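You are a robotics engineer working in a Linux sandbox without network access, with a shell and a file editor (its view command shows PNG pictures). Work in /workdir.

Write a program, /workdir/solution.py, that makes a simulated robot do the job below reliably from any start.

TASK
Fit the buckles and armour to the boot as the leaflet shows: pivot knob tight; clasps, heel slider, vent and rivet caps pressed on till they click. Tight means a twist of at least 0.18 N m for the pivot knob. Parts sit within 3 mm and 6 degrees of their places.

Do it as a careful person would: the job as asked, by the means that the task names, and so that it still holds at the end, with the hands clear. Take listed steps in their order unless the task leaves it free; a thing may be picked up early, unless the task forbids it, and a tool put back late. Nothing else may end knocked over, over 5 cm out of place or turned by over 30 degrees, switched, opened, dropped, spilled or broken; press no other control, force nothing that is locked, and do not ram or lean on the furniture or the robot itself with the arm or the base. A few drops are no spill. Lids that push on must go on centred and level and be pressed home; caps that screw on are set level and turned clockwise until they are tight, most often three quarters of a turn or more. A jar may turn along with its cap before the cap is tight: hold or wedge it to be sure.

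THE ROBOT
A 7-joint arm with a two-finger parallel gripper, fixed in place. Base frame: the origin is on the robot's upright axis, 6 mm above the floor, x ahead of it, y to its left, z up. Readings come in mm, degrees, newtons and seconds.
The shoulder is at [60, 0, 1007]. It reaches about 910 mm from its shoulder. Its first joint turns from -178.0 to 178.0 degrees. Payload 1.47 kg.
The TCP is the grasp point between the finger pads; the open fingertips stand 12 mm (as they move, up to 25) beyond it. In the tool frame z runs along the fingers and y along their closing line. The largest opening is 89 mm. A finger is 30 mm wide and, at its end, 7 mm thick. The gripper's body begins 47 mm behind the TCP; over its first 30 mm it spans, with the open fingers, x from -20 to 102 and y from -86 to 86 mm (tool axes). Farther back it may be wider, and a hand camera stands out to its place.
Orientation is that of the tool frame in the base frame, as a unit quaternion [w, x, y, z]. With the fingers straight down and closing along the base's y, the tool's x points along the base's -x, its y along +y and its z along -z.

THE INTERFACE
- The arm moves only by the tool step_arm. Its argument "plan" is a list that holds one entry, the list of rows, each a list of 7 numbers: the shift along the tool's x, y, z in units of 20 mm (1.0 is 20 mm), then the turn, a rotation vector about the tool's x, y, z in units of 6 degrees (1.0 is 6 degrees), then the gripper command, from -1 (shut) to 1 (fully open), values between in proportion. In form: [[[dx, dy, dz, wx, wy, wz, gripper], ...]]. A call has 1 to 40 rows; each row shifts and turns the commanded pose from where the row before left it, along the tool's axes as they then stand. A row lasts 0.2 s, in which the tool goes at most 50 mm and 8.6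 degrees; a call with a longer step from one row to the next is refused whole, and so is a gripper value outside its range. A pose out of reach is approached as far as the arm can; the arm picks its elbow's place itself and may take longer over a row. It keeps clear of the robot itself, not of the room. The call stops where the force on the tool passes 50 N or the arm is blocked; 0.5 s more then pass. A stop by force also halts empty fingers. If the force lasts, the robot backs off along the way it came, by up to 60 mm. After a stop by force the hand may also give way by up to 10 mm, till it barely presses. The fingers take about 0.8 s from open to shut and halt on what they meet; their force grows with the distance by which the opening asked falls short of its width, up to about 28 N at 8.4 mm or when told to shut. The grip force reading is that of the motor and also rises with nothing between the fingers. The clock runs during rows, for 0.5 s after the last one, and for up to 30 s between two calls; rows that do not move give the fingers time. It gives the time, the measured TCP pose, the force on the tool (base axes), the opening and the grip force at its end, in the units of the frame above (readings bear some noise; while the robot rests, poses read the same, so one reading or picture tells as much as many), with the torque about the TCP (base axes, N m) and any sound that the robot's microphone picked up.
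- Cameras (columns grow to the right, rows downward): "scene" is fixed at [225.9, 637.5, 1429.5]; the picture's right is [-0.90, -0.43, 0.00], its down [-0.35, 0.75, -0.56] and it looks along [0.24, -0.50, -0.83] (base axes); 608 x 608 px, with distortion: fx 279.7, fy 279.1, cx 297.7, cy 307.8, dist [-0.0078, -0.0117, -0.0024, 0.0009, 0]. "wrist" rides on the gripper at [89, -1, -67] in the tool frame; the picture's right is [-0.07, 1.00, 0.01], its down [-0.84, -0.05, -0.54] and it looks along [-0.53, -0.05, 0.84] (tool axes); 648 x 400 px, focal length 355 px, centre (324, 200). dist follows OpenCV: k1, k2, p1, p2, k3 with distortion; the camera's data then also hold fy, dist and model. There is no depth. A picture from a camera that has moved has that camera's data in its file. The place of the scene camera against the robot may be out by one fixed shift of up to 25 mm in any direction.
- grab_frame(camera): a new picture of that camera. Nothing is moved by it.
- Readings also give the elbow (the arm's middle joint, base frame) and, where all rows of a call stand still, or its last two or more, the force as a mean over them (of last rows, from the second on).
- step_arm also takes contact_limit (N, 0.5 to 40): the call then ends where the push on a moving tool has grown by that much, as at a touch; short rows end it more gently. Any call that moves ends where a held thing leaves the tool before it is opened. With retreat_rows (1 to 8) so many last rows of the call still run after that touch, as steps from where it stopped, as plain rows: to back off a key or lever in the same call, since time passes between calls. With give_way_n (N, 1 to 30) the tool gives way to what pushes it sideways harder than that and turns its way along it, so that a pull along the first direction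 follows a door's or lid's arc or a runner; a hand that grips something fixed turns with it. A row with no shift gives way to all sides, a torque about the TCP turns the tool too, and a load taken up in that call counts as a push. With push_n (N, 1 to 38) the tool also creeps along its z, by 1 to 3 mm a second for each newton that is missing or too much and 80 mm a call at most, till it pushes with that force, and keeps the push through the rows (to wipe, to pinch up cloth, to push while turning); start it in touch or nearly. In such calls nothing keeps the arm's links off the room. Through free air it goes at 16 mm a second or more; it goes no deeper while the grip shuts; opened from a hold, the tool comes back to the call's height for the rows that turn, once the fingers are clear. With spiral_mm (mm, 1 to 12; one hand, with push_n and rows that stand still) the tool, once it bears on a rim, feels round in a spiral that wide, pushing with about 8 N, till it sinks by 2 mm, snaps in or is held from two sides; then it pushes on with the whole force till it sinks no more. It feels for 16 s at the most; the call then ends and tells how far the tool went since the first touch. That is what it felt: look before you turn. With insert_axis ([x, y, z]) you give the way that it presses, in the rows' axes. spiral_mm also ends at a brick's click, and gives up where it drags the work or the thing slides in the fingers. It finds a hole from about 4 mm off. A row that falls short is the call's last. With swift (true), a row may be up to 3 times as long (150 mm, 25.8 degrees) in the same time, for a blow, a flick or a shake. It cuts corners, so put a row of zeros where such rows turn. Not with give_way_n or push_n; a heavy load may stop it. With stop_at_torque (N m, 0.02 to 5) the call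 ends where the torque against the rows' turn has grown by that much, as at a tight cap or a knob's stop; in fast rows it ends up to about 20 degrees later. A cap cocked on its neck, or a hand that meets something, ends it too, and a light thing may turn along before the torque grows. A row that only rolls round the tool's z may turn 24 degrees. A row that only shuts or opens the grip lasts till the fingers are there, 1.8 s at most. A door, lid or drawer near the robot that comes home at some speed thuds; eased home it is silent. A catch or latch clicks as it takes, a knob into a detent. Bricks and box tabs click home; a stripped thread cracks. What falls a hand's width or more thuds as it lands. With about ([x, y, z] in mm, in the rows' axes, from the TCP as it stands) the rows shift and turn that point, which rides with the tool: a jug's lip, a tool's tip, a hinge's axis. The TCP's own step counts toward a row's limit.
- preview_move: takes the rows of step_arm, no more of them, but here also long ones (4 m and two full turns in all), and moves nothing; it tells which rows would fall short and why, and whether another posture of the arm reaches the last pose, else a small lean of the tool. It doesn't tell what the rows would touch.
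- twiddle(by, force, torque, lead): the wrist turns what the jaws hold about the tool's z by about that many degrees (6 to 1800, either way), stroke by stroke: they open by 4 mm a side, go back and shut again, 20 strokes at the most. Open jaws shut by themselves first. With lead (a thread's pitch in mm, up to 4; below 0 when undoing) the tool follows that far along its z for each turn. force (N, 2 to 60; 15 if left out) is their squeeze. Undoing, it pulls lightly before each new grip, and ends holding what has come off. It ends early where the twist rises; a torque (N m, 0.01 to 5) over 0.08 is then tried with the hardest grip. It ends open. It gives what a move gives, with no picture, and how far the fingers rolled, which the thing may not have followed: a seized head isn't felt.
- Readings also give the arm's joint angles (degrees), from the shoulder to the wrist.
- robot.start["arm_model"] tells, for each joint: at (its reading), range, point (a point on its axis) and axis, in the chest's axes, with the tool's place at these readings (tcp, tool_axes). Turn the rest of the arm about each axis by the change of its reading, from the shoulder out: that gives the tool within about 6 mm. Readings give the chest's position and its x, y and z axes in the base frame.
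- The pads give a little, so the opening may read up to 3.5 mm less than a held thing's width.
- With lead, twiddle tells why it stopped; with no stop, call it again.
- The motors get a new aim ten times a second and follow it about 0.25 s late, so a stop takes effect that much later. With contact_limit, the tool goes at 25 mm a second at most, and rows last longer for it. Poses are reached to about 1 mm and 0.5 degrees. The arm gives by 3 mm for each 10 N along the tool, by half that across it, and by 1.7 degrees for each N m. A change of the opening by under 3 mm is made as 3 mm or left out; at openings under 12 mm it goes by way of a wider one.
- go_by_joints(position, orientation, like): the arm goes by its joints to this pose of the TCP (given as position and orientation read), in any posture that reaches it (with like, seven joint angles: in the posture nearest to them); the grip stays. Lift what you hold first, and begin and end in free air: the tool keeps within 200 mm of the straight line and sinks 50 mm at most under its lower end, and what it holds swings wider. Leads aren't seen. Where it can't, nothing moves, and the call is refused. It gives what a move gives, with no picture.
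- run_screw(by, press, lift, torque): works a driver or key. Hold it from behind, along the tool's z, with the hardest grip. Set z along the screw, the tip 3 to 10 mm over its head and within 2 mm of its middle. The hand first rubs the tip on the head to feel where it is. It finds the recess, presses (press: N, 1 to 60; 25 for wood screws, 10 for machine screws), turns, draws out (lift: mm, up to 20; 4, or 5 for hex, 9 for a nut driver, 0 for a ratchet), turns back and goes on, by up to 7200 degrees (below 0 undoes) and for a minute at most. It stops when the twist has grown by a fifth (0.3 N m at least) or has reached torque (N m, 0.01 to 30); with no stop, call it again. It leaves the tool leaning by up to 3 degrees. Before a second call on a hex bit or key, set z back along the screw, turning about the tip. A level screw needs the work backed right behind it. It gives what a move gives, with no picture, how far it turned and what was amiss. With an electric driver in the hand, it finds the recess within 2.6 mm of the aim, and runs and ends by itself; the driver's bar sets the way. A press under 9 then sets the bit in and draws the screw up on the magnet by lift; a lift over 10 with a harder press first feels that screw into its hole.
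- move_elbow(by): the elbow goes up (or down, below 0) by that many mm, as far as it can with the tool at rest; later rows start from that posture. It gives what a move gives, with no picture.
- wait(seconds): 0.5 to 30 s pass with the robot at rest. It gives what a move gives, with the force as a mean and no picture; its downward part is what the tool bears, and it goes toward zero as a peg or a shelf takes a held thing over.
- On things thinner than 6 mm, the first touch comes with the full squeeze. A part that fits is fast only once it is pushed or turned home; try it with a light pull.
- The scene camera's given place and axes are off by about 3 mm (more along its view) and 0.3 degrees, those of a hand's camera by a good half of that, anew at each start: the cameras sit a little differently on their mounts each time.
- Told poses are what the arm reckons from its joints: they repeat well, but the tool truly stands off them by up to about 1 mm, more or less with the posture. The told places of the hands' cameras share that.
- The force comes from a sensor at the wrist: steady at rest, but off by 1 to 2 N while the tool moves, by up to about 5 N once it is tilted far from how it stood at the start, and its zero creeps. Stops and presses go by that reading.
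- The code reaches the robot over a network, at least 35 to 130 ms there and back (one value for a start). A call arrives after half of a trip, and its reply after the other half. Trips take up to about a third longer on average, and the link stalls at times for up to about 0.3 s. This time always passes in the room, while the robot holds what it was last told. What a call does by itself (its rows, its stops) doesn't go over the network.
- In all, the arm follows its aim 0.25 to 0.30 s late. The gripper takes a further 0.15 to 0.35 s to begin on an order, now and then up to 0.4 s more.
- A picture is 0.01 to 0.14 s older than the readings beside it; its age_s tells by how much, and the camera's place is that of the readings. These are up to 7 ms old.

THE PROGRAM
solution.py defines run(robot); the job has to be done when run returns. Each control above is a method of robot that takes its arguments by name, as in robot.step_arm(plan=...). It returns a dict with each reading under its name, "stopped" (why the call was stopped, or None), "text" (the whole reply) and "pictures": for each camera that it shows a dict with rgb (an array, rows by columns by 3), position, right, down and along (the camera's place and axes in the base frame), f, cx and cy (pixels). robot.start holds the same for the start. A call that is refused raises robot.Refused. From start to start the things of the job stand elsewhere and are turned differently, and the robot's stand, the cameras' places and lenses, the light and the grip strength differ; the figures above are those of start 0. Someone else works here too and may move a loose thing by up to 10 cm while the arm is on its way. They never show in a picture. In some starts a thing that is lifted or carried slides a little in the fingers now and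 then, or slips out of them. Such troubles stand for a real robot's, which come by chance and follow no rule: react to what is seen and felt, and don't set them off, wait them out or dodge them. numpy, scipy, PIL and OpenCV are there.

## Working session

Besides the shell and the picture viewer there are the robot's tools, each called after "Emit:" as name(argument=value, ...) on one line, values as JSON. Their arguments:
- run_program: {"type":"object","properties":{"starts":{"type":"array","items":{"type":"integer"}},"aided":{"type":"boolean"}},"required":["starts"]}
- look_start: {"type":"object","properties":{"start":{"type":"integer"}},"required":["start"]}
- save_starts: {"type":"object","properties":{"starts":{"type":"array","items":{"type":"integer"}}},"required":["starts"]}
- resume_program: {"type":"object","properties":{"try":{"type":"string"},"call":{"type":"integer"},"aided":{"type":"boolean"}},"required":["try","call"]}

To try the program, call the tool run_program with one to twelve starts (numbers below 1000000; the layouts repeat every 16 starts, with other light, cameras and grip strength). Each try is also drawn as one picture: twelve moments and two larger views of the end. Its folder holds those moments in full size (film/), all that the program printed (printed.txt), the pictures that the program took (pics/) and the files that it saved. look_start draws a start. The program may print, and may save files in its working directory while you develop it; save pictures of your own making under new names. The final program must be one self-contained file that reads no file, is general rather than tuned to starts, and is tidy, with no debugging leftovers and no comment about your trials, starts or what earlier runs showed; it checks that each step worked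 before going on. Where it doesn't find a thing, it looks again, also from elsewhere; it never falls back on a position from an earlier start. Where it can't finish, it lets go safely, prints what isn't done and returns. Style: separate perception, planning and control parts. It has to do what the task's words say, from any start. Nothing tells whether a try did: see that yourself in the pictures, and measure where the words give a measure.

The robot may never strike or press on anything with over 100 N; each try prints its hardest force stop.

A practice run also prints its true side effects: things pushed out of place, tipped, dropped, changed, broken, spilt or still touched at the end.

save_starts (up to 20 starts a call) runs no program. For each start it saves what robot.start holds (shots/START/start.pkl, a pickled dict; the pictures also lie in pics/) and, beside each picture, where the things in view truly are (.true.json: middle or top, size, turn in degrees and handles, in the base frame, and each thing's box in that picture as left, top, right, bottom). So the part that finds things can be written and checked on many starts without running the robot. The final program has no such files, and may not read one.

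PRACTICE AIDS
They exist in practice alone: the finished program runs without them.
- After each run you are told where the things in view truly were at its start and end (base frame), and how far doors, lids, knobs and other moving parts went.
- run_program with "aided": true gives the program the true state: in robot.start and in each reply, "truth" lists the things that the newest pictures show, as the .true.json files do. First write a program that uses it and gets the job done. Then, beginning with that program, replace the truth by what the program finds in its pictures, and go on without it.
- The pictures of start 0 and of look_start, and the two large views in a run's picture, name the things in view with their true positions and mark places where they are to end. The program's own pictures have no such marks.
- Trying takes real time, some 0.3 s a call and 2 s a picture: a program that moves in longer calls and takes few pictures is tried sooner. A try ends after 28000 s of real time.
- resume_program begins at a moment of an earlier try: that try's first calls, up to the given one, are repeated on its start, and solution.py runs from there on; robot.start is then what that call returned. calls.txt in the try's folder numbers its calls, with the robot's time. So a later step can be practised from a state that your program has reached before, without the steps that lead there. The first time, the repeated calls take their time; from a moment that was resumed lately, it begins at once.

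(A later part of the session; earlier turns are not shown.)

```bash
cd /workdir && wc -l src/*.py && cat src/a_head.py src/d_plan.py
```

```text
  129 src/a_head.py
  229 src/b_shapes.py
  113 src/c1_view.py
  161 src/c2_boot.py
  407 src/c3_parts.py
  389 src/d_plan.py
  142 src/e1_arm.py
  167 src/e2_look.py
  283 src/e3_job.py
 2020 total
"""Fits the buckles and the armour to the motorcycle boot, in the leaflet's order.

Lengths are in mm, angles in degrees and forces in newtons. The file has five parts:
geometry, the shapes of the kit and the hand, perception, planning and control.
"""
from contextlib import suppress
from dataclasses import dataclass, field, replace
from functools import cached_property
from itertools import combinations, product

import cv2
import numpy as np
from scipy.optimize import least_squares
from scipy.spatial import cKDTree
from scipy.spatial.transform import Rotation

# ======================================================================================
# Geometry
# ======================================================================================

UP = np.array([0.0, 0.0, 1.0])
FLAT = np.array([1.0, 1.0, 0.0])


def norm(v):
    return np.linalg.norm(v, axis=-1)


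def unit(v):
    return v / np.maximum(norm(v), 1e-9)[..., None]


def wrap(angle, period=360.0):
    return (angle + period / 2) % period - period / 2


def heading(angle):
    return np.array([np.cos(np.radians(angle)), np.sin(np.radians(angle)), 0.0])


def bearing(v):
    return float(np.degrees(np.arctan2(v[1], v[0])))


def turn(x=0.0, y=0.0, z=0.0):
    """The matrix of a rotation vector."""
    return Rotation.from_rotvec([x, y, z], degrees=True).as_matrix()


def turn_vector(matrix):
    return Rotation.from_matrix(matrix).as_rotvec(degrees=True)


def at_height(xy, z):
    xy = np.asarray(xy, float)[..., :2]
    return np.concatenate([xy, np.full(xy.shape[:-1] + (1,), float(z))], -1)


def grid(*axes):
    """All combinations of the given values, one a row."""
    return np.stack(np.meshgrid(*axes, indexing="ij"), -1).reshape(-1, len(axes)).astype(float)


def span(reach, step):
    """Steps to both sides of zero."""
    count = int(reach / step + 1e-6)
    return np.arange(-count, count + 1) * float(step)


class Pose:
    """A frame: its origin p and the matrix R, whose columns are its axes."""

    def __init__(self, p=(0.0, 0.0, 0.0), R=None):
        self.p = np.array(p, float)
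        self.R = np.eye(3) if R is None else np.array(R, float)

    def __call__(self, points):
        return np.asarray(points, float) @ self.R.T + self.p

    def __matmul__(self, other):
        return Pose(self(other.p), self.R @ other.R)

    def inverse(self):
        return Pose(-self.p @ self.R, self.R.T)

    def shifted(self, by):
        return Pose(self.p + by, self.R)

    def lifted(self, by):
        return self.shifted(by * UP)

    def at_height(self, z):
        return Pose(at_height(self.p, z), self.R)

    def towards(self, other, share):
        move = self.inverse() @ other
        return self @ Pose(share * move.p, turn(*(share * turn_vector(move.R))))

    def angle_to(self, other):
        return float(norm(turn_vector(self.R.T @ other.R)))

    @property
    def yaw(self):
        return bearing(self.R[:, 0])

    @property
    def tilt(self):
        return float(np.degrees(np.arccos(np.clip(self.R[2, 2], -1, 1))))

    @property
    def upper_side(self):
        """Of its own six axis directions, the one that points most nearly up."""
        axis = abs(self.R[2]).argmax()
        return np.eye(3)[axis] * np.sign(self.R[2, axis])


def level(point, yaw=0.0):
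    return Pose(point, turn(z=yaw))


def small_move(six):
    return Pose(six[:3], turn(*six[3:]))


def hand_axes(yaw, tilt=0.0):
    """Fingers down, the camera's side towards yaw, the fingers swung that way by tilt."""
    return turn(z=yaw) @ np.diag([1.0, -1.0, -1.0]) @ turn(y=tilt)


# ======================================================================================
# Planning
# ======================================================================================

GRASP_TILTS = (0, -12, 12, -22, 22, -30, 30, 38, 45, 52, 58)
LAYING_UPS = np.array([hand_axes(0, tilt)[2] for tilt in range(-60, 80, 2)])
ENOUGH_ROOM = 14.0


def azimuth(point):
    return bearing(point - SHOULDER)


def radius(point):
    return float(norm((point - SHOULDER) * FLAT))


def wrist_ring_distance(local):
    """From points in the tool frame to the ring on which the middle of the wrist lies."""
    return np.hypot(norm(local[..., :2]) - WRIST_ASIDE, local[..., 2] + WRIST_BEHIND)


def stretch(pose):
    return float(wrist_ring_distance(pose.inverse()(SHOULDER)))


def reachable(pose):
    return WRIST_REACH[0] < stretch(pose) < WRIST_REACH[1]


def within_reach(pose):
    """The pose, swung outward and at last drawn in by as much as the arm needs."""
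    outward = heading(azimuth(pose.p))
    for _ in range(200):
        if stretch(pose) < WRIST_REACH[1]:
            break
        if pose.R[:, 2] @ outward < 0.85:
            pose = Pose(pose.p, turn(*np.cross(outward, UP)) @ pose.R)
        else:
            pose = pose.shifted(-3.0 * outward)
    return pose


def wrist_setting(pose):
    """The hand's swing from the vertical and its roll, both against the arm's own plane."""
    R = turn(z=-azimuth(pose.p)) @ pose.R
    axis = np.cross(-UP, R[:, 2])
    swing = unit(axis) * np.degrees(np.arctan2(norm(axis), -R[2, 2]))
    return swing, bearing(R[:, 0] @ turn(*swing))


def strain(pose):
    """How awkward a pose is for the arm: a far roll, or a swing that straightens the wrist."""
    swing, roll = wrist_setting(pose)
    straight = np.clip((radius(pose.p) - 250) / 12, 0, 60)
    return 0.01 * abs(roll) + 0.08 * max(0.0, abs(roll) - 140) + 0.1 * max(0.0, -swing[1] - straight)


def way_through(start, last_joint, goals, step):
    """Poses along straight lines, rolling the way that keeps the last joint off its stops."""
    way = []
    swing0, roll0 = wrist_setting(start)
    roll0 = wrap(roll0 + last_joint) - last_joint
    for end in goals:
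        swing1, roll1 = wrist_setting(end)
        nearest = roll0 + wrap(roll1 - roll0)
        if abs(nearest) < 190 or abs(nearest - roll0) < 20:
            roll1 = nearest
        angle = norm(swing1 - swing0) + abs(roll1 - roll0 + wrap(azimuth(end.p) - azimuth(start.p)))
        count = int(max(norm(end.p - start.p) / step, angle / 7.5)) + 1
        for t in np.arange(1, count + 1) / count:
            p = start.p + t * (end.p - start.p)
            swing, roll = swing0 + t * (swing1 - swing0), roll0 + t * (roll1 - roll0)
            way.append(Pose(p, turn(z=azimuth(p)) @ turn(*swing) @ hand_axes(roll)))
        start, swing0, roll0 = end, swing1, roll1
    return way


def ready_pose(direction):
    return Pose(SHOULDER + 420 * heading(direction) + 30 * UP, hand_axes(direction, 10))


def looking_at(point, axes, distance, mount):
    """The hand's pose that has the point in the middle of the wrist camera's picture."""
    return Pose(point - axes @ mount([0.0, 0.0, distance]), axes)


def solid_points(outline, bottom, top):
    """Points on the top and the walls of an upright block."""
    outline = np.float32(outline)
    rim = np.vstack([np.linspace(a, b, int(norm(b - a) / 5) + 1, endpoint=False)
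                     for a, b in zip(outline, np.roll(outline, -1, axis=0))])
    cells = grid(*(np.arange(low, high, 8.0) for low, high in zip(outline.min(0), outline.max(0))))
    lid = [cell for cell in cells if cv2.pointPolygonTest(outline, tuple(cell), False) > 0]
    return np.vstack([at_height(lid, top)] + [at_height(rim, z) for z in np.arange(top, bottom, -10.0)])


def clearance(pose, opening, points):
    """The distance from the hand and the wrist to the nearest of the points, up to 30 mm."""
    local = pose.inverse()(points)
    wrist = np.min(wrist_ring_distance(local) - WRIST_RADIUS, initial=30.0)
    local = local[(abs(local - [24, 0, -110]) < [120, 116, 170]).all(1)]
    boxes = hand_boxes(opening)
    outside = abs(local[:, None] - boxes.mean(1)) - abs(boxes[:, 1] - boxes[:, 0]) / 2
    return float(np.min(norm(np.maximum(outside, 0)) + np.minimum(outside.max(-1), 0), initial=wrist))


def lowest_tip(pose, opening):
    return float(pose(tip_corners(opening))[:, 2].min())


def body_depth(up):
    """How far the hand's body or the wrist reaches under the TCP; up is in the tool frame."""
    wrist = WRIST_BEHIND * up[..., 2] + WRIST_ASIDE * norm(up[..., :2]) + WRIST_RADIUS
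    return np.maximum(-(up @ HAND_CORNERS.T).min(-1), wrist)


class Bench:
    """What is known of the table: the boot, the leaflet, the strap rest and the parts."""

    def __init__(self, boot):
        self.boot = boot
        self.fixture = boot.place(np.vstack([PINS] + [solid_points(*block) for block in FIXTURE]))
        self.leaflet = np.zeros((0, 3))
        self.rest = np.zeros((0, 3))
        self.loose = []
        self.fitted = []
        self.failed_grips = []
        self.travel_height = boot.table + 152.0 * boot.scale + 50.0

    def obstacles(self, over, without=None):
        """Points on everything that stands higher than a level."""
        loose = [part for part in self.loose if (part.score > 0.55 or part in self.known(part.kind))
                 and not (without and part.overlaps(without))]
        points = np.vstack([self.fixture, self.leaflet, self.rest] + [part.points for part in loose + self.fitted])
        return points[points[:, 2] > over + 2]

    def hides(self, eye, point):
        """Whether the boot, what is on it or the leaflet stands between the eye and a point."""
        ray = (eye - point) / (eye - point)[2]
        for outline, _, top in FIXTURE:
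            rise = self.boot.table + (top - 12) * self.boot.scale - point[2]
            x, y, _ = self.boot.local(point + rise * ray)
            if rise > 0 and cv2.pointPolygonTest(np.float32(outline), (x, y), True) > 3:
                return True
        for part in self.fitted:
            rise = part.centre[2] - point[2]
            if rise > 30 and part.covers(point + rise * ray):
                return True
        crossing = point + (self.leaflet[:, 2:] - point[2]) * ray
        return bool((norm(crossing - self.leaflet) < 10).any())

    def on_table(self, point):
        x, y, _ = self.boot.pose.inverse()(point)
        return -700 < x < 560 and -300 < y < 330

    def is_new(self, part):
        """Whether a stray can be where it seems, and isn't a part or a boss that is known."""
        others = self.fitted + [other for kind in KINDS for other in self.known(kind) if other.score > 0.45]
        if any(may_be(part, other) for other in others):
            return False
        on_pin = norm(self.boot.pins - part.centre).min() < 16 and any(map(part.covers, self.boot.pins))
        return self.on_table(part.centre) and part.corners[:, 2].min() > self.boot.table - 6 and not (
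            on_pin and part.kind is CAP and not self.fitted[-1].covers(part.centre))

    def note(self, view, parts):
        """Takes newly seen parts into the list and gives those that can be real."""
        parts = [part for part in parts if self.on_table(part.centre) and not self.hides(view.camera.p, part.centre)
                 and not any(other.astray and other.overlaps(part) for other in self.loose)]
        self.loose = best_apart(self.loose + parts)
        return parts

    def note_rest(self):
        """The strap rest lies under the straps, across them."""
        cells = grid(span(38, 7.5), span(30, 7.5), [0]) * self.boot.scale
        straps = [strap for strap in self.known(STRAP) if strap.pose.p[2] > self.boot.table + 5]
        self.rest = np.vstack([self.rest] + [strap.pose(cells) for strap in straps])

    def forget(self, part):
        self.loose = [other for other in self.loose if not other.overlaps(part)]

    def forget_shown(self, view, centre, reach):
        """Forgets the parts near a point that a new view would show whole."""
        self.loose = [part for part in self.loose
                      if part.astray or norm(part.centre - centre) > reach or not view.sees(part.corners).all()
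                      or any(self.hides(view.camera.p, corner) for corner in part.corners[::3])]

    def update(self, part):
        self.forget(part)
        self.loose.append(part)

    def wanted(self, kind):
        return sum(k is kind for k, _ in STEPS) - sum(part.kind is kind for part in self.fitted)

    def known(self, kind):
        """The likeliest loose parts of a kind, as many as are still to be fitted."""
        parts = [part for part in self.loose if part.kind is kind]
        return sorted(parts, key=lambda part: -part.astray - part.score)[:self.wanted(kind)]

    def missing(self, kinds):
        return [kind for kind in kinds if sum(p.score > 0.45 for p in self.known(kind)) < self.wanted(kind)]

    def bare_pins(self):
        return [n for n, pin in enumerate(self.boot.pins) if not any(part.covers(pin) for part in self.fitted)]

    def has_failed(self, pose):
        return any(norm(pose.p - grip.p) < 5 and pose.angle_to(grip) < 10 for grip in self.failed_grips)

    def seat(self, place):
        return self.boot.pose @ Pose(place.p * self.boot.scale, place.R)

    def way_up(self, pose, held=None):
        """Poses from the given one back along the fingers, then up till the boot can be passed."""
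        up = pose.R[2]
        depth = max(30.0, body_depth(up), -(held.corners @ up).min() if held else 0.0)
        top = self.travel_height + depth - 30.0
        if pose.p[2] > top - 10.0:
            return [pose]
        way = [pose @ Pose([0.0, 0.0, -back]) for back in (20.0, 45.0)]
        heights = np.arange(top, way[-1].p[2], -30.0)[::-1]
        return [within_reach(p) for p in way + [way[-1].at_height(z) for z in heights]]


def viewpoint(bench, points, height, mount, taken=()):
    """An easy pose that shows the points nearly from above, from another side than views taken."""
    middle = points.mean(0)
    options = []
    for yaw, tilt, aside in product(span(150, 50), range(0, 70, 8), span(0.3, 0.3)):
        axes = hand_axes(azimuth(middle) + yaw, tilt)
        ray, eye = unit(axes @ mount.R @ [aside, -0.18, 1.0]), axes @ mount.p
        pose = Pose(middle - eye - ray * (middle[2] - eye[2] - height) / ray[2], axes)
        if reachable(pose):
            slant = np.degrees(np.arccos(-ray[2]))
            repeats = sum(norm(unit(middle - view.camera.p) - ray) < 0.35 for view in taken)
            options.append((0.004 * slant ** 2 + 2 * strain(pose) + abs(aside) + 12 * repeats, pose))
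    best, least = None, np.inf
    for cost, pose in sorted(options, key=lambda option: option[0]):
        if cost < least and clearance(pose, FULL_OPENING, bench.leaflet) > 25:
            cost += 30 * np.mean([bench.hides(pose(mount.p), point) for point in points])
            if cost < least:
                best, least = pose, cost
    return best


@dataclass(frozen=True)
class Grasp:
    """A way to take a part."""

    yaw: float           # the part's axis that the fingers lie along
    along: float         # how far along it from the middle they take the part
    width: float
    spare: float         # by this much they open wider
    tips: float = 1.0    # how far over the part's underside they end
    skew: float = 0.0    # their turn against that axis
    tilt: float = 0.0
    lean: float = 0.0    # sideways, so that one finger stands higher
    doubt: float = 0.0

    @property
    def opening(self):
        return min(self.width + self.spare, FULL_OPENING)

    def pose(self, part, tips):
        """The hand's pose with the fingers' lowest corner that far over the part's underside."""
        frame = part.box[0]
        yaw = frame.yaw + self.yaw + self.skew
        axes = turn(*(self.lean * heading(yaw))) @ hand_axes(yaw, self.tilt)
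        corner = -np.sign(self.tilt) * FINGER_HALF_WIDTH
        back = corner * max(0.0, 1 - abs(self.tilt) / 45) ** 2 * heading(yaw)
        dip = (self.opening / 2 + FINGER_THICKNESS) * abs(np.sin(np.radians(self.lean)))
        spot = frame(self.along * heading(self.yaw)) + back + (tips + dip) * UP
        return Pose(spot - axes @ [corner, 0.0, fingertip(self.width)], axes)


def fitting_grasps(part):
    """Upright grasps in which a part can go straight to its seat."""
    kind, shape = part.kind, part.kind.shape
    yaws = (0, 180) if shape.period else range(0, 360, 15)
    along, width, tips = np.array([kind.grip_x - shape.centre[0], shape.size[1], kind.grip_z]) * part.scale
    return [Grasp(yaw, along * heading(yaw)[0], width, spare, tips) for yaw, spare in product(yaws, (18.0, 9.0))]


def holds(part):
    """Upright grasps of all sorts: across a part or along it, off its middle, askew."""
    length, width, _ = part.box[1]
    if not part.kind.shape.period and part.pose.upper_side[2]:
        return [Grasp(yaw, share * width, width, 0.0) for yaw, share in product(range(0, 360, 15), span(0.15, 0.15))]
    widest = -part.kind.shape.centre[0] * part.scale
    across = [Grasp(yaw, along * heading(yaw)[0], (width + 20 * abs(heading(skew)[1])) / heading(skew)[0], 0.0, skew=skew)
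              for yaw, skew, along in product((0, 180), span(30, 15),
                                              [widest] if part.kind is GUARD else span(0.3, 0.3) * length)]
    lengthwise = [Grasp(yaw, share * width, abs(heading(skew)[:2]) @ [length, width], 0.0, skew=skew, doubt=1.0)
                  for yaw, skew, share in product((90, 270), span(15, 15), span(0.3, 0.3))]
    return [hold for hold in across + lengthwise if hold.width < FULL_OPENING - 8]


def moving_grasps(part):
    """Any grasp that will do to move a part to a better place, or to turn it over."""
    grasps = []
    for hold, tilt, spare, side in product(holds(part), GRASP_TILTS, (16.0, 8.0), (0, -1, 1)):
        rise = np.clip(0.8 * part.box[1][2] - 4.5, 0, 8)
        lean = side * np.degrees(np.arcsin(rise / (hold.width + spare / 2 + FINGER_THICKNESS)))
        doubt = hold.doubt + 0.2 * abs(hold.skew) + 0.1 * abs(tilt) + 0.15 * abs(hold.along) + 5 * abs(side)
        grasp = replace(hold, spare=spare, tilt=tilt, lean=lean)
        if not side or 3 < abs(lean) < 20:
            if part.pose.tilt > 40:
                doubt += 0.6 * laying(part.moved(grasp.pose(part, grasp.tips).inverse()), grasp.opening)[1]
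            grasps.append(replace(grasp, doubt=doubt))
    return grasps


def dragging_grasps(part):
    """Ways to set the shut fingertips on a part, slanting, to draw it into the open."""
    return [Grasp(yaw, share * abs(heading(yaw) @ part.box[1]), 0.0, 0.0, skew=skew, tilt=tilt,
                  doubt=10 * share + 0.05 * abs(tilt))
            for yaw, share, skew, tilt in product(range(0, 360, 90), (0.0, 0.2, 0.35), range(0, 360, 30),
                                                  (-30, 30, 45, 58))]


def best_grasp(bench, part, grasps, least):
    """The grasp that keeps best clear of everything, or None if none keeps the least distance."""
    points = bench.obstacles(part.box[0].p[2], without=part)
    points = points[norm((points - part.centre) * FLAT) < 400]
    best, best_merit = None, -np.inf
    for grasp in sorted(grasps, key=lambda g: g.doubt):
        pose = grasp.pose(part, 1.0)
        ease = 0.25 * grasp.spare - grasp.doubt - strain(pose)
        if ease + ENOUGH_ROOM < best_merit or not reachable(pose) or bench.has_failed(pose):
            continue
        room = min(clearance(pose, grasp.opening, points), ENOUGH_ROOM)
        if room >= least and ease + room > best_merit and all(
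                clearance(above, grasp.opening, points) >= least for above in bench.way_up(pose)):
            best, best_merit = grasp, ease + room
    return best


def squared_up(held):
    """A part in an upright grasp, as the flat pads have turned and centred it."""
    yaw = 0 if held.pose.R[0, 0] > 0 or not held.kind.shape.period else 180
    return replace(held, pose=Pose(held.pose.p * [1, 0, 1], hand_axes(yaw).T))


def laying(held, opening):
    """The hand's pose that lays a held part at the origin most nearly upright, and what is amiss."""
    ups = np.vstack([held.pose.R[:, 2], LAYING_UPS])
    part, tips = (-(ups @ points.T).min(1) for points in (held.corners, tip_corners(opening)))
    height = np.maximum.reduce([part, tips, body_depth(ups) + 4])
    amiss = np.degrees(np.arccos(np.clip(ups @ ups[0], -1, 1))) + 0.6 * (height - part) + 3 * (height - np.maximum(part, tips))
    up = ups[amiss.argmin()]
    ahead = unit(np.cross(up, [0.0, 1.0, 0.0]))
    axes = np.array([ahead, np.cross(up, ahead), up])
    return Pose(at_height(-axes @ held.centre, height[amiss.argmin()]), axes), amiss.min()


def free_spot(bench, hand, held, opening):
    """The hand's pose that lays a held part where it can be taken again with room to spare."""
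    points = bench.obstacles(bench.boot.table)
    spots = bench.boot.pose(grid(np.arange(-500, 360, 15), np.arange(-190, 150, 15), [0]))
    room = cKDTree(points[:, :2]).query(spots[:, :2])[0] - held.kind.shape.size[0] / 2
    tall = cKDTree(points[points[:, 2] > bench.boot.table + 40, :2]).query(spots[:, :2])[0]
    reach = norm((spots - SHOULDER) * FLAT)
    merit = (np.minimum(room, 35) + np.minimum(tall, 105) - 0.05 * norm(spots - hand.p)
             - 0.5 * np.maximum(0, abs(reach - 530) - 140) - 100 * (room < 8))
    lying, amiss = laying(held, opening)

    def is_free(pose):
        return reachable(pose) and all(clearance(p, opening, points) > 8 for p in [pose] + bench.way_up(pose))

    # A part that needs another turn has to be taken from the opposite side next.
    for sides, spot in product([(0, 180), (0,)] if amiss > 60 else [(0,)], spots[np.argsort(-merit)[:200]]):
        yaw = hand.yaw + azimuth(spot) - azimuth(hand.p)
        for spin in sorted(span(180, 30), key=lambda s: 0.03 * abs(s) + strain(level(spot, yaw + s) @ lying)):
            if all(is_free(level(spot, yaw + spin + side) @ lying) for side in sides):
                return level(spot, yaw + spin) @ lying
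    return None


def turned_seat(bench, held, seat, opening):
    """Of the turns in which a held part fits its seat, the one that suits the hand best."""
    points = bench.obstacles(seat.p[2])
    points = points[norm((points - seat.p) * FLAT) > 5]

    def merit(option):
        hand = option @ held.pose.inverse()
        return min(clearance(hand, opening, points), ENOUGH_ROOM) - 3 * strain(hand)

    return max((seat @ level([0, 0, 0], yaw) for yaw in np.arange(0, 360, held.kind.shape.period or 15)), key=merit)
```

```bash
cd /workdir && cat src/e1_arm.py src/e2_look.py
```

```text
# ======================================================================================
# Control: the arm
# ======================================================================================

FELL_SHORT = "the arm fell short"


class Trouble(Exception):
    """Something that spoils the present attempt."""


class Slipped(Trouble):
    """The held part has left the fingers, or slid far in them."""


class NotFound(Trouble):
    """A thing has been looked for everywhere, in vain."""


def grip_command(opening):
    return float(np.clip(2 * opening / FULL_OPENING - 1, -1, 1))


class Arm:
    """Moves the hand to poses in the base frame and keeps the latest readings."""

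    def __init__(self, robot):
        self.robot = robot
        self.grip = 1.0
        self.correction = Pose()
        self.clicked = False
        self.read(robot.start)
        self.told_mount = self.pose.inverse() @ self.look().told

    @property
    def mount(self):
        return self.told_mount @ self.correction

    @property
    def is_gripping(self):
        return self.opening > 3.0 and self.squeeze > 1.0

    def call(self, control, **arguments):
        try:
            return getattr(self.robot, control)(**arguments)
        except self.robot.Refused as refusal:
            raise Trouble(f"the robot refused: {refusal}") from refusal

    def read(self, reply, aim=None):
        """Takes in the readings, and keeps track of the commanded pose round which they scatter."""
        w, x, y, z = reply["orientation"]
        self.pose = Pose(reply["position"], Rotation.from_quat([x, y, z, w]).as_matrix())
        self.opening = float(reply["gripper_width"])
        self.squeeze = float(reply["finger_force"])
        self.joints = np.array(reply["joint angles"], float)
        self.clicked |= any(sound in str(reply.get("heard")) for sound in ("snap", "click"))
        there = aim and not reply["stopped"] and self.is_at(aim, 1.5)
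        self.aim = aim.towards(self.pose, 0.25) if there else self.pose
        if "left the tool" in str(reply["stopped"]):
            raise Slipped("it slipped out of the fingers")
        return reply["stopped"]

    def is_at(self, pose, within):
        return norm(pose.p - self.pose.p) < within and pose.angle_to(self.pose) < within

    def look(self):
        picture = self.call("grab_frame", camera="wrist")["pictures"]["wrist"]
        return View(picture, self.pose, self.opening, self.correction)

    def steps(self, way):
        """Rows for step_arm, each with the pose at which it ends."""
        here = self.aim
        for goal in way:
            start = here
            count = int(max(norm(goal.p - here.p) / 48.0, here.angle_to(goal) / 8.3)) + 1
            for k in range(count):
                there = start.towards(goal, (k + 1) / count)
                move, here = here.inverse() @ there, there
                yield [*(move.p / 20.0).tolist(), *(turn_vector(move.R) / 6.0).tolist(), self.grip], there

    def follow(self, way, **options):
        """Goes through the poses; tells why it stopped early, or None."""
        rows, aims = zip(*self.steps(way))
        for first in range(0, len(rows), 40):
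            reply = self.call("step_arm", plan=[list(rows[first:first + 40])], **options)
            aim = aims[:first + 40][-1]
            if self.read(reply, aim) or not self.is_at(aim, 15.0):
                return reply["stopped"] or FELL_SHORT
        return None

    def go(self, *goals, step=40.0, **options):
        """A move through free air; after a push the arm takes up its give first."""
        stop = self.follow(way_through(self.aim, self.joints[6], goals, step), **options)
        if stop == FELL_SHORT and self.is_at(goals[-1], 35.0):
            stop = self.follow(goals[-1:], **options)
        if stop:
            raise Trouble(stop)

    def feel(self, goal, force, step=1.0):
        """Creeps to the goal; tells whether it touched something on the way."""
        count = int(norm(goal.p - self.aim.p) / step) + 1
        way = [self.aim.towards(goal, (k + 1) / count) for k in range(count)]
        return self.follow(way, contact_limit=force) is not None

    def set_opening(self, opening):
        self.grip = grip_command(opening)
        self.follow([self.aim])

    def push(self, force, rows=3, roll=0.0, **options):
        row = [0.0] * 5 + [roll / rows / 6.0, self.grip]
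        self.read(self.call("step_arm", plan=[[row] * rows], push_n=force, **options))

    def twist(self, angle, torque):
        """Screws in what is between the fingers; gives the angle turned and whether it is tight."""
        reply = self.call("twiddle", by=angle, force=20, torque=torque, lead=KNOB_LEAD)
        stop = str(self.read(reply))
        self.grip = grip_command(self.opening)
        if "nothing" in stop:
            raise Trouble("it is not between the fingers")
        return float(reply.get("fingers rolled", 0.0)), "torque asked" in stop

    def go_elbow_up(self, goal):
        """Goes by the joints, if they allow it, into the posture with the elbow over the arm's line."""
        x, y, z, w = Rotation.from_matrix(goal.R).as_quat().tolist()
        like = [azimuth(goal.p), 0.0, 0.0, 110.0, 0.0, 60.0, -wrist_setting(goal)[1]]
        try:
            self.read(self.robot.go_by_joints(position=goal.p.tolist(), orientation=[w, x, y, z], like=like), goal)
        except self.robot.Refused:
            self.go(goal)

    def travel(self, goal):
        """A move high over the table, which begins and ends with the elbow up."""
        if abs(self.joints[2]) > 45:
            self.read(self.call("move_elbow", by=300), self.aim)
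        if abs(self.joints[2]) > 75:
            self.follow([self.aim.lifted(60)])
            self.go_elbow_up(ready_pose(azimuth(self.pose.p)))
        self.go(goal)
        if abs(self.joints[2]) > 12:
            self.go_elbow_up(goal)


# ======================================================================================
# Control: looking around
# ======================================================================================

# Places in the boot's frame, with the hand's turn and tilt, from which the pins are measured.
PIN_VIEWS = (((-165, 20), 0, 26), ((-165, 20), 0, 0), ((-130, 20), -80, 0), ((10, 0), -80, 0),
             ((60, -110), -80, 0), ((50, -120), 0, 0), ((30, -30), 0, 26), ((20, 0), 0, 0),
             ((20, -20), 80, 0), ((-130, 20), 80, 0))
# Places round the boot that are looked at in search of parts.
OPEN_PLACES = ((-430, 20), (-430, -150), (-170, -130), (220, -160), (230, 0), (210, 130))
NOOKS = ((125, -30), (125, -150), (380, -100), (380, 100), (125, 70), (10, -110), (-90, -60),
         (-220, -65), (-100, -220), (-300, -60), (-560, -130), (-560, 50), (-320, 70), (0, 110), (-160, 100))
BYWAYS = ((-170, 60), (40, -70), (20, 90), (380, 0), (-560, -40))


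def sight_boot(arm, place):
    """Looks for the boot at a place and makes sure of it from a second point of view."""
    z = SHOULDER[2] - 130.0
    direction = azimuth(place)
    spot = at_height(place, z) - 30 * heading(direction)
    arm.travel(within_reach(looking_at(spot, hand_axes(direction, 30), 320, arm.mount)))
    first = arm.look()
    pins = match_pins(first, z)
    if not pins:
        return None
    boot = rough_boot(first, pins, z)
    spot = boot.place([-40, -50, SEAT])
    arm.travel(within_reach(looking_at(spot, hand_axes(azimuth(spot), 10), 300, arm.mount)))
    second = arm.look()
    again = match_pins(second, z)
    if len(pins) + len(again) < 16:
        return None
    boot, _, error = adjust_boot(boot, [(first, pins), (second, again)])
    return boot if error < 1.5 and 0.8 < boot.scale < 1.2 else None


def find_boot(arm):
    """Tries what the fixed camera suggests, then every direction."""
    ahead = azimuth(arm.pose.p)
    arm.go_elbow_up(ready_pose(ahead))
    scene = View(arm.call("grab_frame", camera="scene")["pictures"]["scene"])
    likely = [place for place in dark_places(scene) if abs(wrap(azimuth(place) - ahead)) < 80]
    sweep = [SHOULDER + 570 * heading(ahead + side) for side in sorted(span(100, 20), key=abs)]
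    for place in likely + sweep:
        boot = abs(azimuth(place)) < 165 and sight_boot(arm, place)
        if boot:
            return boot
    raise NotFound("the boot was not found")


def measure_boot(arm, boot):
    """Measures the boot from close by, and with it the wrist camera's mounting."""
    sightings = []
    for spot, yaw, tilt in PIN_VIEWS:
        axes = hand_axes(boot.pose.yaw + 90 + yaw, tilt)
        arm.go(within_reach(looking_at(boot.place([*spot, SEAT + 11]), axes, 190, arm.mount)))
        view = arm.look()
        sightings.append((view, boot.measure(view, reach=4.0)))
        if len(sightings) > 1:
            boot, arm.correction, error = adjust_boot(boot, sightings)
    if error > 1.0 or sum(len(pins) for _, pins in sightings) < 25:
        raise Trouble("the boot could not be measured")
    return boot


class Lookout:
    """Keeps the bench up to date by looking at it."""

    def __init__(self, arm, bench):
        self.arm, self.bench = arm, bench

    def measure_leaflet(self):
        """Takes overlapping pictures along the far side of the boot."""
        boot, views = self.bench.boot, []
        for x in (-170, -250, -330, -410, -90, -10, 70, 150):
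            spot = boot.place([x, -20, 0])
            axes = hand_axes(azimuth(spot), 40)
            self.arm.travel(within_reach(Pose(at_height(spot, self.bench.travel_height + 90), axes)))
            views.append(self.arm.look())
            leaflet = find_leaflet(views, boot) if len(views) > 2 else None
            if leaflet is not None:
                self.bench.leaflet = leaflet
                return

    def look_at(self, points, rise=0.0, taken=()):
        pose = viewpoint(self.bench, points, self.bench.travel_height + rise, self.arm.mount, taken)
        if pose:
            self.arm.travel(pose)
        return self.arm.look()

    def look_round(self, point, rise=10.0):
        """Three views of a point, from different sides."""
        views = []
        for _ in range(3):
            views.append(self.look_at(point[None], rise, views))
        return views

    def scan(self, view, centre, reach):
        bench = self.bench
        kinds = [kind for kind in KINDS if bench.wanted(kind)]
        return bench.note(view, find_parts(view, kinds, bench.boot, centre, reach))

    def search(self, kinds):
        """Looks at place after place till no part of these kinds is missing."""
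        for places, rise in ((OPEN_PLACES, 70.0), (NOOKS, 15.0)):
            for place in places:
                if self.bench.missing(kinds):
                    spot = self.bench.boot.place([*place, 5])
                    self.scan(self.look_at(spot[None], rise), spot, 120 + 2 * rise)

    def survey(self):
        self.measure_leaflet()
        self.search(KINDS)
        self.bench.note_rest()

    def confirm(self, part):
        """Looks at a part and its neighbours again; gives it as it lies now, or None."""
        bench, views = self.bench, []
        bench.forget(part)
        for _ in range(3):
            views.append(self.look_at(part.corners[::len(part.corners) // 8], taken=views))
            bench.forget_shown(views[-1], part.centre, 70)
            found = [other for other in self.scan(views[-1], part.centre, 150)
                     if other.kind is part.kind and norm(other.centre - part.centre) < 25]
            if found or not bench.missing([part.kind]):
                return max(found, key=lambda other: other.score, default=None)
        return None

    def examine(self, part):
        """Looks from several sides how a stray lies; gives it as it lies, or None."""
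        self.bench.forget(part)
        views = self.look_round(part.centre)
        for stray in likely_strays(views, part.kind, self.bench, part.centre, 45.0, [part])[:1]:
            stray = settled(views, stray, self.bench.boot)
            self.bench.update(stray)
            return stray
        return None

    def hunt(self, kind, near):
        """Looks for a part that may lie anywhere and on any side, beginning near a point."""
        boot = self.bench.boot
        near = at_height(near, boot.table + 60)
        spots = boot.place(at_height(OPEN_PLACES + BYWAYS, 60))
        for spot in [near] + sorted(spots, key=lambda other: norm(other - near)):
            guesses = likely_strays(self.look_round(spot, 40.0), kind, self.bench, spot, 200.0)
            if any(self.examine(guess) for guess in guesses[:3]):
                return

    def locate(self, kind):
        """A loose part of this kind, just seen."""
        bench = self.bench
        for _ in range(6):
            if not bench.known(kind):
                self.search([kind])
            if not bench.known(kind):
                self.hunt(kind, bench.boot.pose.p)
            if not bench.known(kind):
                break
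            known = bench.known(kind)[0]
            part = self.examine(known) if known.astray else self.confirm(known)
            if part:
                return part
            if bench.missing([kind]):
                self.hunt(kind, known.centre)
        raise NotFound(f"no {kind.name} was found")
```

```bash
cd /workdir && cat src/e3_job.py
```

```text
# ======================================================================================
# Control: fetching parts
# ======================================================================================

SOFT_SQUEEZES = np.array([1.8, 2.4, 3.0])    # by this much the opening falls short of a soft part's width
RELEASE = 8.0                                # by this much the fingers open to let go


class Picker:
    """Takes parts off the table and lays them back."""

    def __init__(self, arm, bench, lookout):
        self.arm, self.bench, self.lookout = arm, bench, lookout
        self.held = None    # the part that was taken and isn't accounted for yet, in the tool frame

    def rise(self):
        self.arm.go(*self.bench.way_up(self.arm.aim, self.held))

    def come_down(self, pose):
        """Goes over everything and down towards a pose, but for the last stretch."""
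        way = self.bench.way_up(pose, self.held)[::-1]
        self.arm.travel(way[0])
        self.arm.go(way[0], *way[1:-1])

    def approach(self, part, grasp):
        """Brings the open hand close to a part; gives the part as it shows from there."""
        self.arm.set_opening(grasp.opening)
        self.come_down(grasp.pose(part, 1.0))
        seen = refit(self.arm.look(), part)
        if seen.score < (0.15 if part.astray else 0.3):
            raise Trouble("it is no longer where it was")
        return seen

    def grip(self, part, grasp):
        """Feels for the surface beside the part, and shuts the fingers just over it."""
        arm, (frame, size) = self.arm, part.box
        arm.go(grasp.pose(part, 1.0) @ Pose([0, 0, -25]))
        arm.go(grasp.pose(part, 3.0), step=4.0, contact_limit=4.0)
        touched = arm.feel(arm.aim.lifted(frame.p[2] - 4 - lowest_tip(arm.aim, arm.opening)), 2.5)
        surface = lowest_tip(arm.pose, arm.opening) - frame.p[2] if touched else 0.0
        if surface > max(3.5, 0.55 * size[2] * part.astray):
            raise Trouble("the fingers met something")
        arm.go(grasp.pose(part, surface + grasp.tips))
        for opening in grasp.width - SOFT_SQUEEZES if part.kind.soft else [0.0]:
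            arm.set_opening(opening)
            if arm.is_gripping and arm.opening > 0.6 * size[:2].min():
                return
            arm.set_opening(grasp.opening)
        raise Trouble("the fingers missed it")

    def take(self, part, grasp):
        self.bench.failed_grips.append(grasp.pose(part, 1.0))
        part = self.approach(part, grasp)
        self.grip(part, grasp)
        self.bench.failed_grips.pop()
        self.bench.forget(part)
        self.held = part.moved(self.arm.pose.inverse())
        self.rise()

    def let_go(self):
        self.arm.set_opening(self.arm.opening + RELEASE)

    def touch_down(self, pose):
        self.come_down(pose)
        if not self.arm.feel(pose.lifted(4), 3.0, step=3.0):
            self.arm.feel(pose.lifted(-3), 3.0)

    def put_down(self):
        """Lays the held part on a free place of the table, as nearly upright as the grip allows."""
        arm = self.arm
        spot = free_spot(self.bench, arm.pose, self.held, arm.opening + RELEASE)
        if spot is None:
            raise Trouble("there is no room to lay it down")
        self.touch_down(spot)
        self.let_go()
        self.bench.update(replace(self.held.moved(arm.pose), score=1.0))
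        self.held = None
        self.rise()

    def drag(self, part):
        """Draws a part out of a corner with the shut fingertips."""
        arm, top = self.arm, part.moved(Pose(part.box[1] * UP))
        grasp = best_grasp(self.bench, top, dragging_grasps(top), 2.0)
        if grasp is None:
            self.bench.failed_grips.clear()
            raise Trouble("the hand can't get at it")
        self.bench.failed_grips.append(grasp.pose(top, 1.0))
        arm.set_opening(0.0)
        self.touch_down(grasp.pose(top, 0.0))
        pressed, away = arm.aim.lifted(-1.5), -45 * unit(arm.aim.R[:, 2] * FLAT)
        arm.go(pressed, pressed.shifted(away), step=4.0)
        self.bench.forget(part)
        self.bench.update(replace(part.moved(Pose(away / 2)), astray=True))
        self.rise()

    def fetch(self, kind):
        """Ends with a part of this kind upright in the hand, moving or turning it first if need be."""
        for _ in range(7):
            part = self.lookout.locate(kind)
            direct = not part.astray and best_grasp(self.bench, part, fitting_grasps(part), 4.0)
            grasp = direct or best_grasp(self.bench, part, moving_grasps(part), 2.0)
            if not grasp:
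                self.drag(part)
                continue
            self.take(part, grasp)
            if direct and abs(self.arm.opening - grasp.width) < 1.5 + kind.soft:
                self.held = squared_up(self.held)
                return
            self.held.astray |= bool(direct)
            self.put_down()
        raise Trouble("it could not be taken upright")

    def empty_hand(self):
        """Gets the hand clear, and lays down what it holds."""
        self.rise()
        if self.held and self.arm.is_gripping:
            self.held.astray = True
            self.put_down()

    def recover(self):
        """Empties the hand, and finds a part that has got away."""
        self.empty_hand()
        if self.held:
            kind, self.held = self.held.kind, None
            self.arm.set_opening(FULL_OPENING)
            self.lookout.hunt(kind, self.arm.pose.p)


# ======================================================================================
# Control: fitting parts
# ======================================================================================

HOME = 2.0           # a part that stops nearer than this over its seat has reached it
PRESS = 38.0
KNOB_TORQUE = 0.26   # N m; tight is 0.18
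ATTEMPTS = 8


def lies_on(seen, part):
    return seen.score > 0.3 and norm(seen.centre - part.centre) < 2.2 and seen.pose.angle_to(part.pose) < 4.5


class Fitter:
    """Brings parts to their seats, fastens them and checks them."""

    def __init__(self, arm, bench):
        self.arm, self.bench = arm, bench
        self.lookout = Lookout(arm, bench)
        self.picker = Picker(arm, bench, self.lookout)
        self.drifts = []    # places on the boot, each with how far off the arm's readings were there

    def drift(self, view, seat):
        """By how much the bare pins near a seat show off their places."""
        boot, held = self.bench.boot, self.picker.held.moved(view.tool)
        bare = [n for n in self.bench.bare_pins() if not hides(view, held, boot.pins[n], 6.0)]
        offsets = [view.on_plane(pixel, boot.pins[n, 2]) - boot.pins[n]
                   for n, pixel in boot.measure(view, 2.0, bare).items()]
        offsets = [offset for offset in offsets if norm(offset) < 1.8]
        if offsets:
            self.drifts.insert(0, (seat.p, np.median(offsets, axis=0)))
        return min(self.drifts, key=lambda d: norm(d[0] - seat.p), default=(None, np.zeros(3)))[1]

    def line_up(self, seat):
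        """Looks at the held part and the pins; gives the hand's pose with the part at home."""
        arm, held = self.arm, self.picker.held
        hover = (seat @ held.pose.inverse()) @ Pose([-25, 0, -42])
        arm.travel(hover.at_height(max(hover.p[2], self.bench.travel_height)))
        arm.go(hover)
        view = arm.look()
        seen = refit_held(view, held)
        if seen.score < 0.2:
            raise Trouble("it has shifted in the fingers")
        if seen.score > 0.45 and 1.0 < seen.pose.p[2] - held.pose.p[2] < 5.0:
            self.picker.held = held = seen
        return (seat @ held.pose.inverse()).shifted(self.drift(view, seat))

    def gap(self, goal):
        return self.arm.pose.p[2] - goal.p[2]

    def set_on(self, goal):
        """Lowers the held part over its pins, feeling round for them if it stops on their heads."""
        arm, kind = self.arm, self.picker.held.kind
        arm.go(goal.lifted(42), goal.lifted(31))
        arm.clicked = False
        with suppress(Slipped):
            arm.feel(goal.lifted(-5), 3.0 if kind.soft else 6.0)
            if kind.fastening == "screwed":
                arm.push(4.0, rows=8, roll=150.0)
            elif kind.fastening == "pressed" and not arm.clicked:
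                arm.push(PRESS, spiral_mm=3)
            for _ in range(2):
                if kind.fastening == "laid" and self.gap(goal) > HOME:
                    arm.push(5.0 if kind.soft else 10.0, spiral_mm=3)
        if self.gap(goal) > kind.slack and not arm.clicked:
            raise Trouble("it does not go over its pins")
        self.picker.let_go()

    def press_top(self, part):
        """Presses on the middle of a part with the shut fingertips."""
        arm = self.arm
        top = part.pose(part.kind.shape.size * part.scale * UP) + fingertip(0.0) * UP
        touch = min((Pose(top, hand_axes(part.pose.yaw + flip)) for flip in (0, 180)), key=strain)
        self.picker.rise()
        arm.set_opening(0.0)
        self.picker.touch_down(touch)
        arm.push(PRESS, rows=8)
        arm.go(touch.lifted(30))

    def is_seated(self, part):
        """Looks whether the part lies on its seat; in doubt, also from other sides."""
        self.arm.go(self.arm.aim.at_height(part.pose.p[2] + 77))
        if lies_on(refit(self.arm.look().halved, part.on_pins, reach=0.0, spin=0.0), part):
            return True
        self.picker.rise()
        return lies_on(refit_freely(self.lookout.look_round(part.centre), part.on_pins, depth=6.0), part)

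    def click(self, part):
        for _ in range(3):
            if not self.arm.clicked:
                self.press_top(part)
        return self.arm.clicked

    def tighten(self, part):
        """Turns the knob till it is tight, following it down its thread."""
        grasp = replace(fitting_grasps(part)[0], yaw=azimuth(part.centre) - part.pose.yaw)
        home, gap = grasp.pose(part, grasp.tips), KNOB_THREAD
        self.arm.go(home.lifted(gap))
        for _ in range(8):
            self.arm.feel(home.lifted(max(gap - 1.0, 0.0)), 12.0, step=5.0)
            angle, tight = self.arm.twist(720, KNOB_TORQUE)
            gap -= KNOB_LEAD * angle / 360
            if tight:
                return self.is_seated(part)
        return False

    def attempt(self, kind, place):
        picker = self.picker
        picker.fetch(kind)
        seat = turned_seat(self.bench, picker.held, self.bench.seat(place), self.arm.opening + RELEASE)
        self.set_on(self.line_up(seat))
        part = Part(kind, seat, self.bench.boot.scale)
        fasten = {"laid": self.is_seated, "pressed": self.click, "screwed": self.tighten}[kind.fastening]
        if not fasten(part):
            raise Trouble("it is not home on its seat")
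        self.bench.fitted.append(part)
        picker.held = None

    def fit(self, kind, place):
        for _ in range(ATTEMPTS):
            try:
                self.picker.recover()
                self.attempt(kind, place)
                return
            except NotFound:
                raise
            except Trouble as trouble:
                print(f"{kind.name}: {trouble}")
        raise Trouble(f"the {kind.name} would not go on")

    def withdraw(self):
        """Leaves the hand empty and clear of everything."""
        for _ in range(3):
            try:
                self.picker.empty_hand()
                return
            except Trouble as trouble:
                print(f"withdrawing: {trouble}")


def run(robot):
    fitter, undone = None, list(STEPS)
    try:
        arm = Arm(robot)
        fitter = Fitter(arm, Bench(measure_boot(arm, find_boot(arm))))
        fitter.lookout.survey()
        while undone:
            fitter.fit(*undone[0])
            undone.pop(0)
        print("All parts are fitted.")
    except Trouble as trouble:
        print(f"Stopped, as {trouble}. Not fitted: {', '.join(kind.name for kind, _ in undone)}.")
    if fitter:
        fitter.withdraw()
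```

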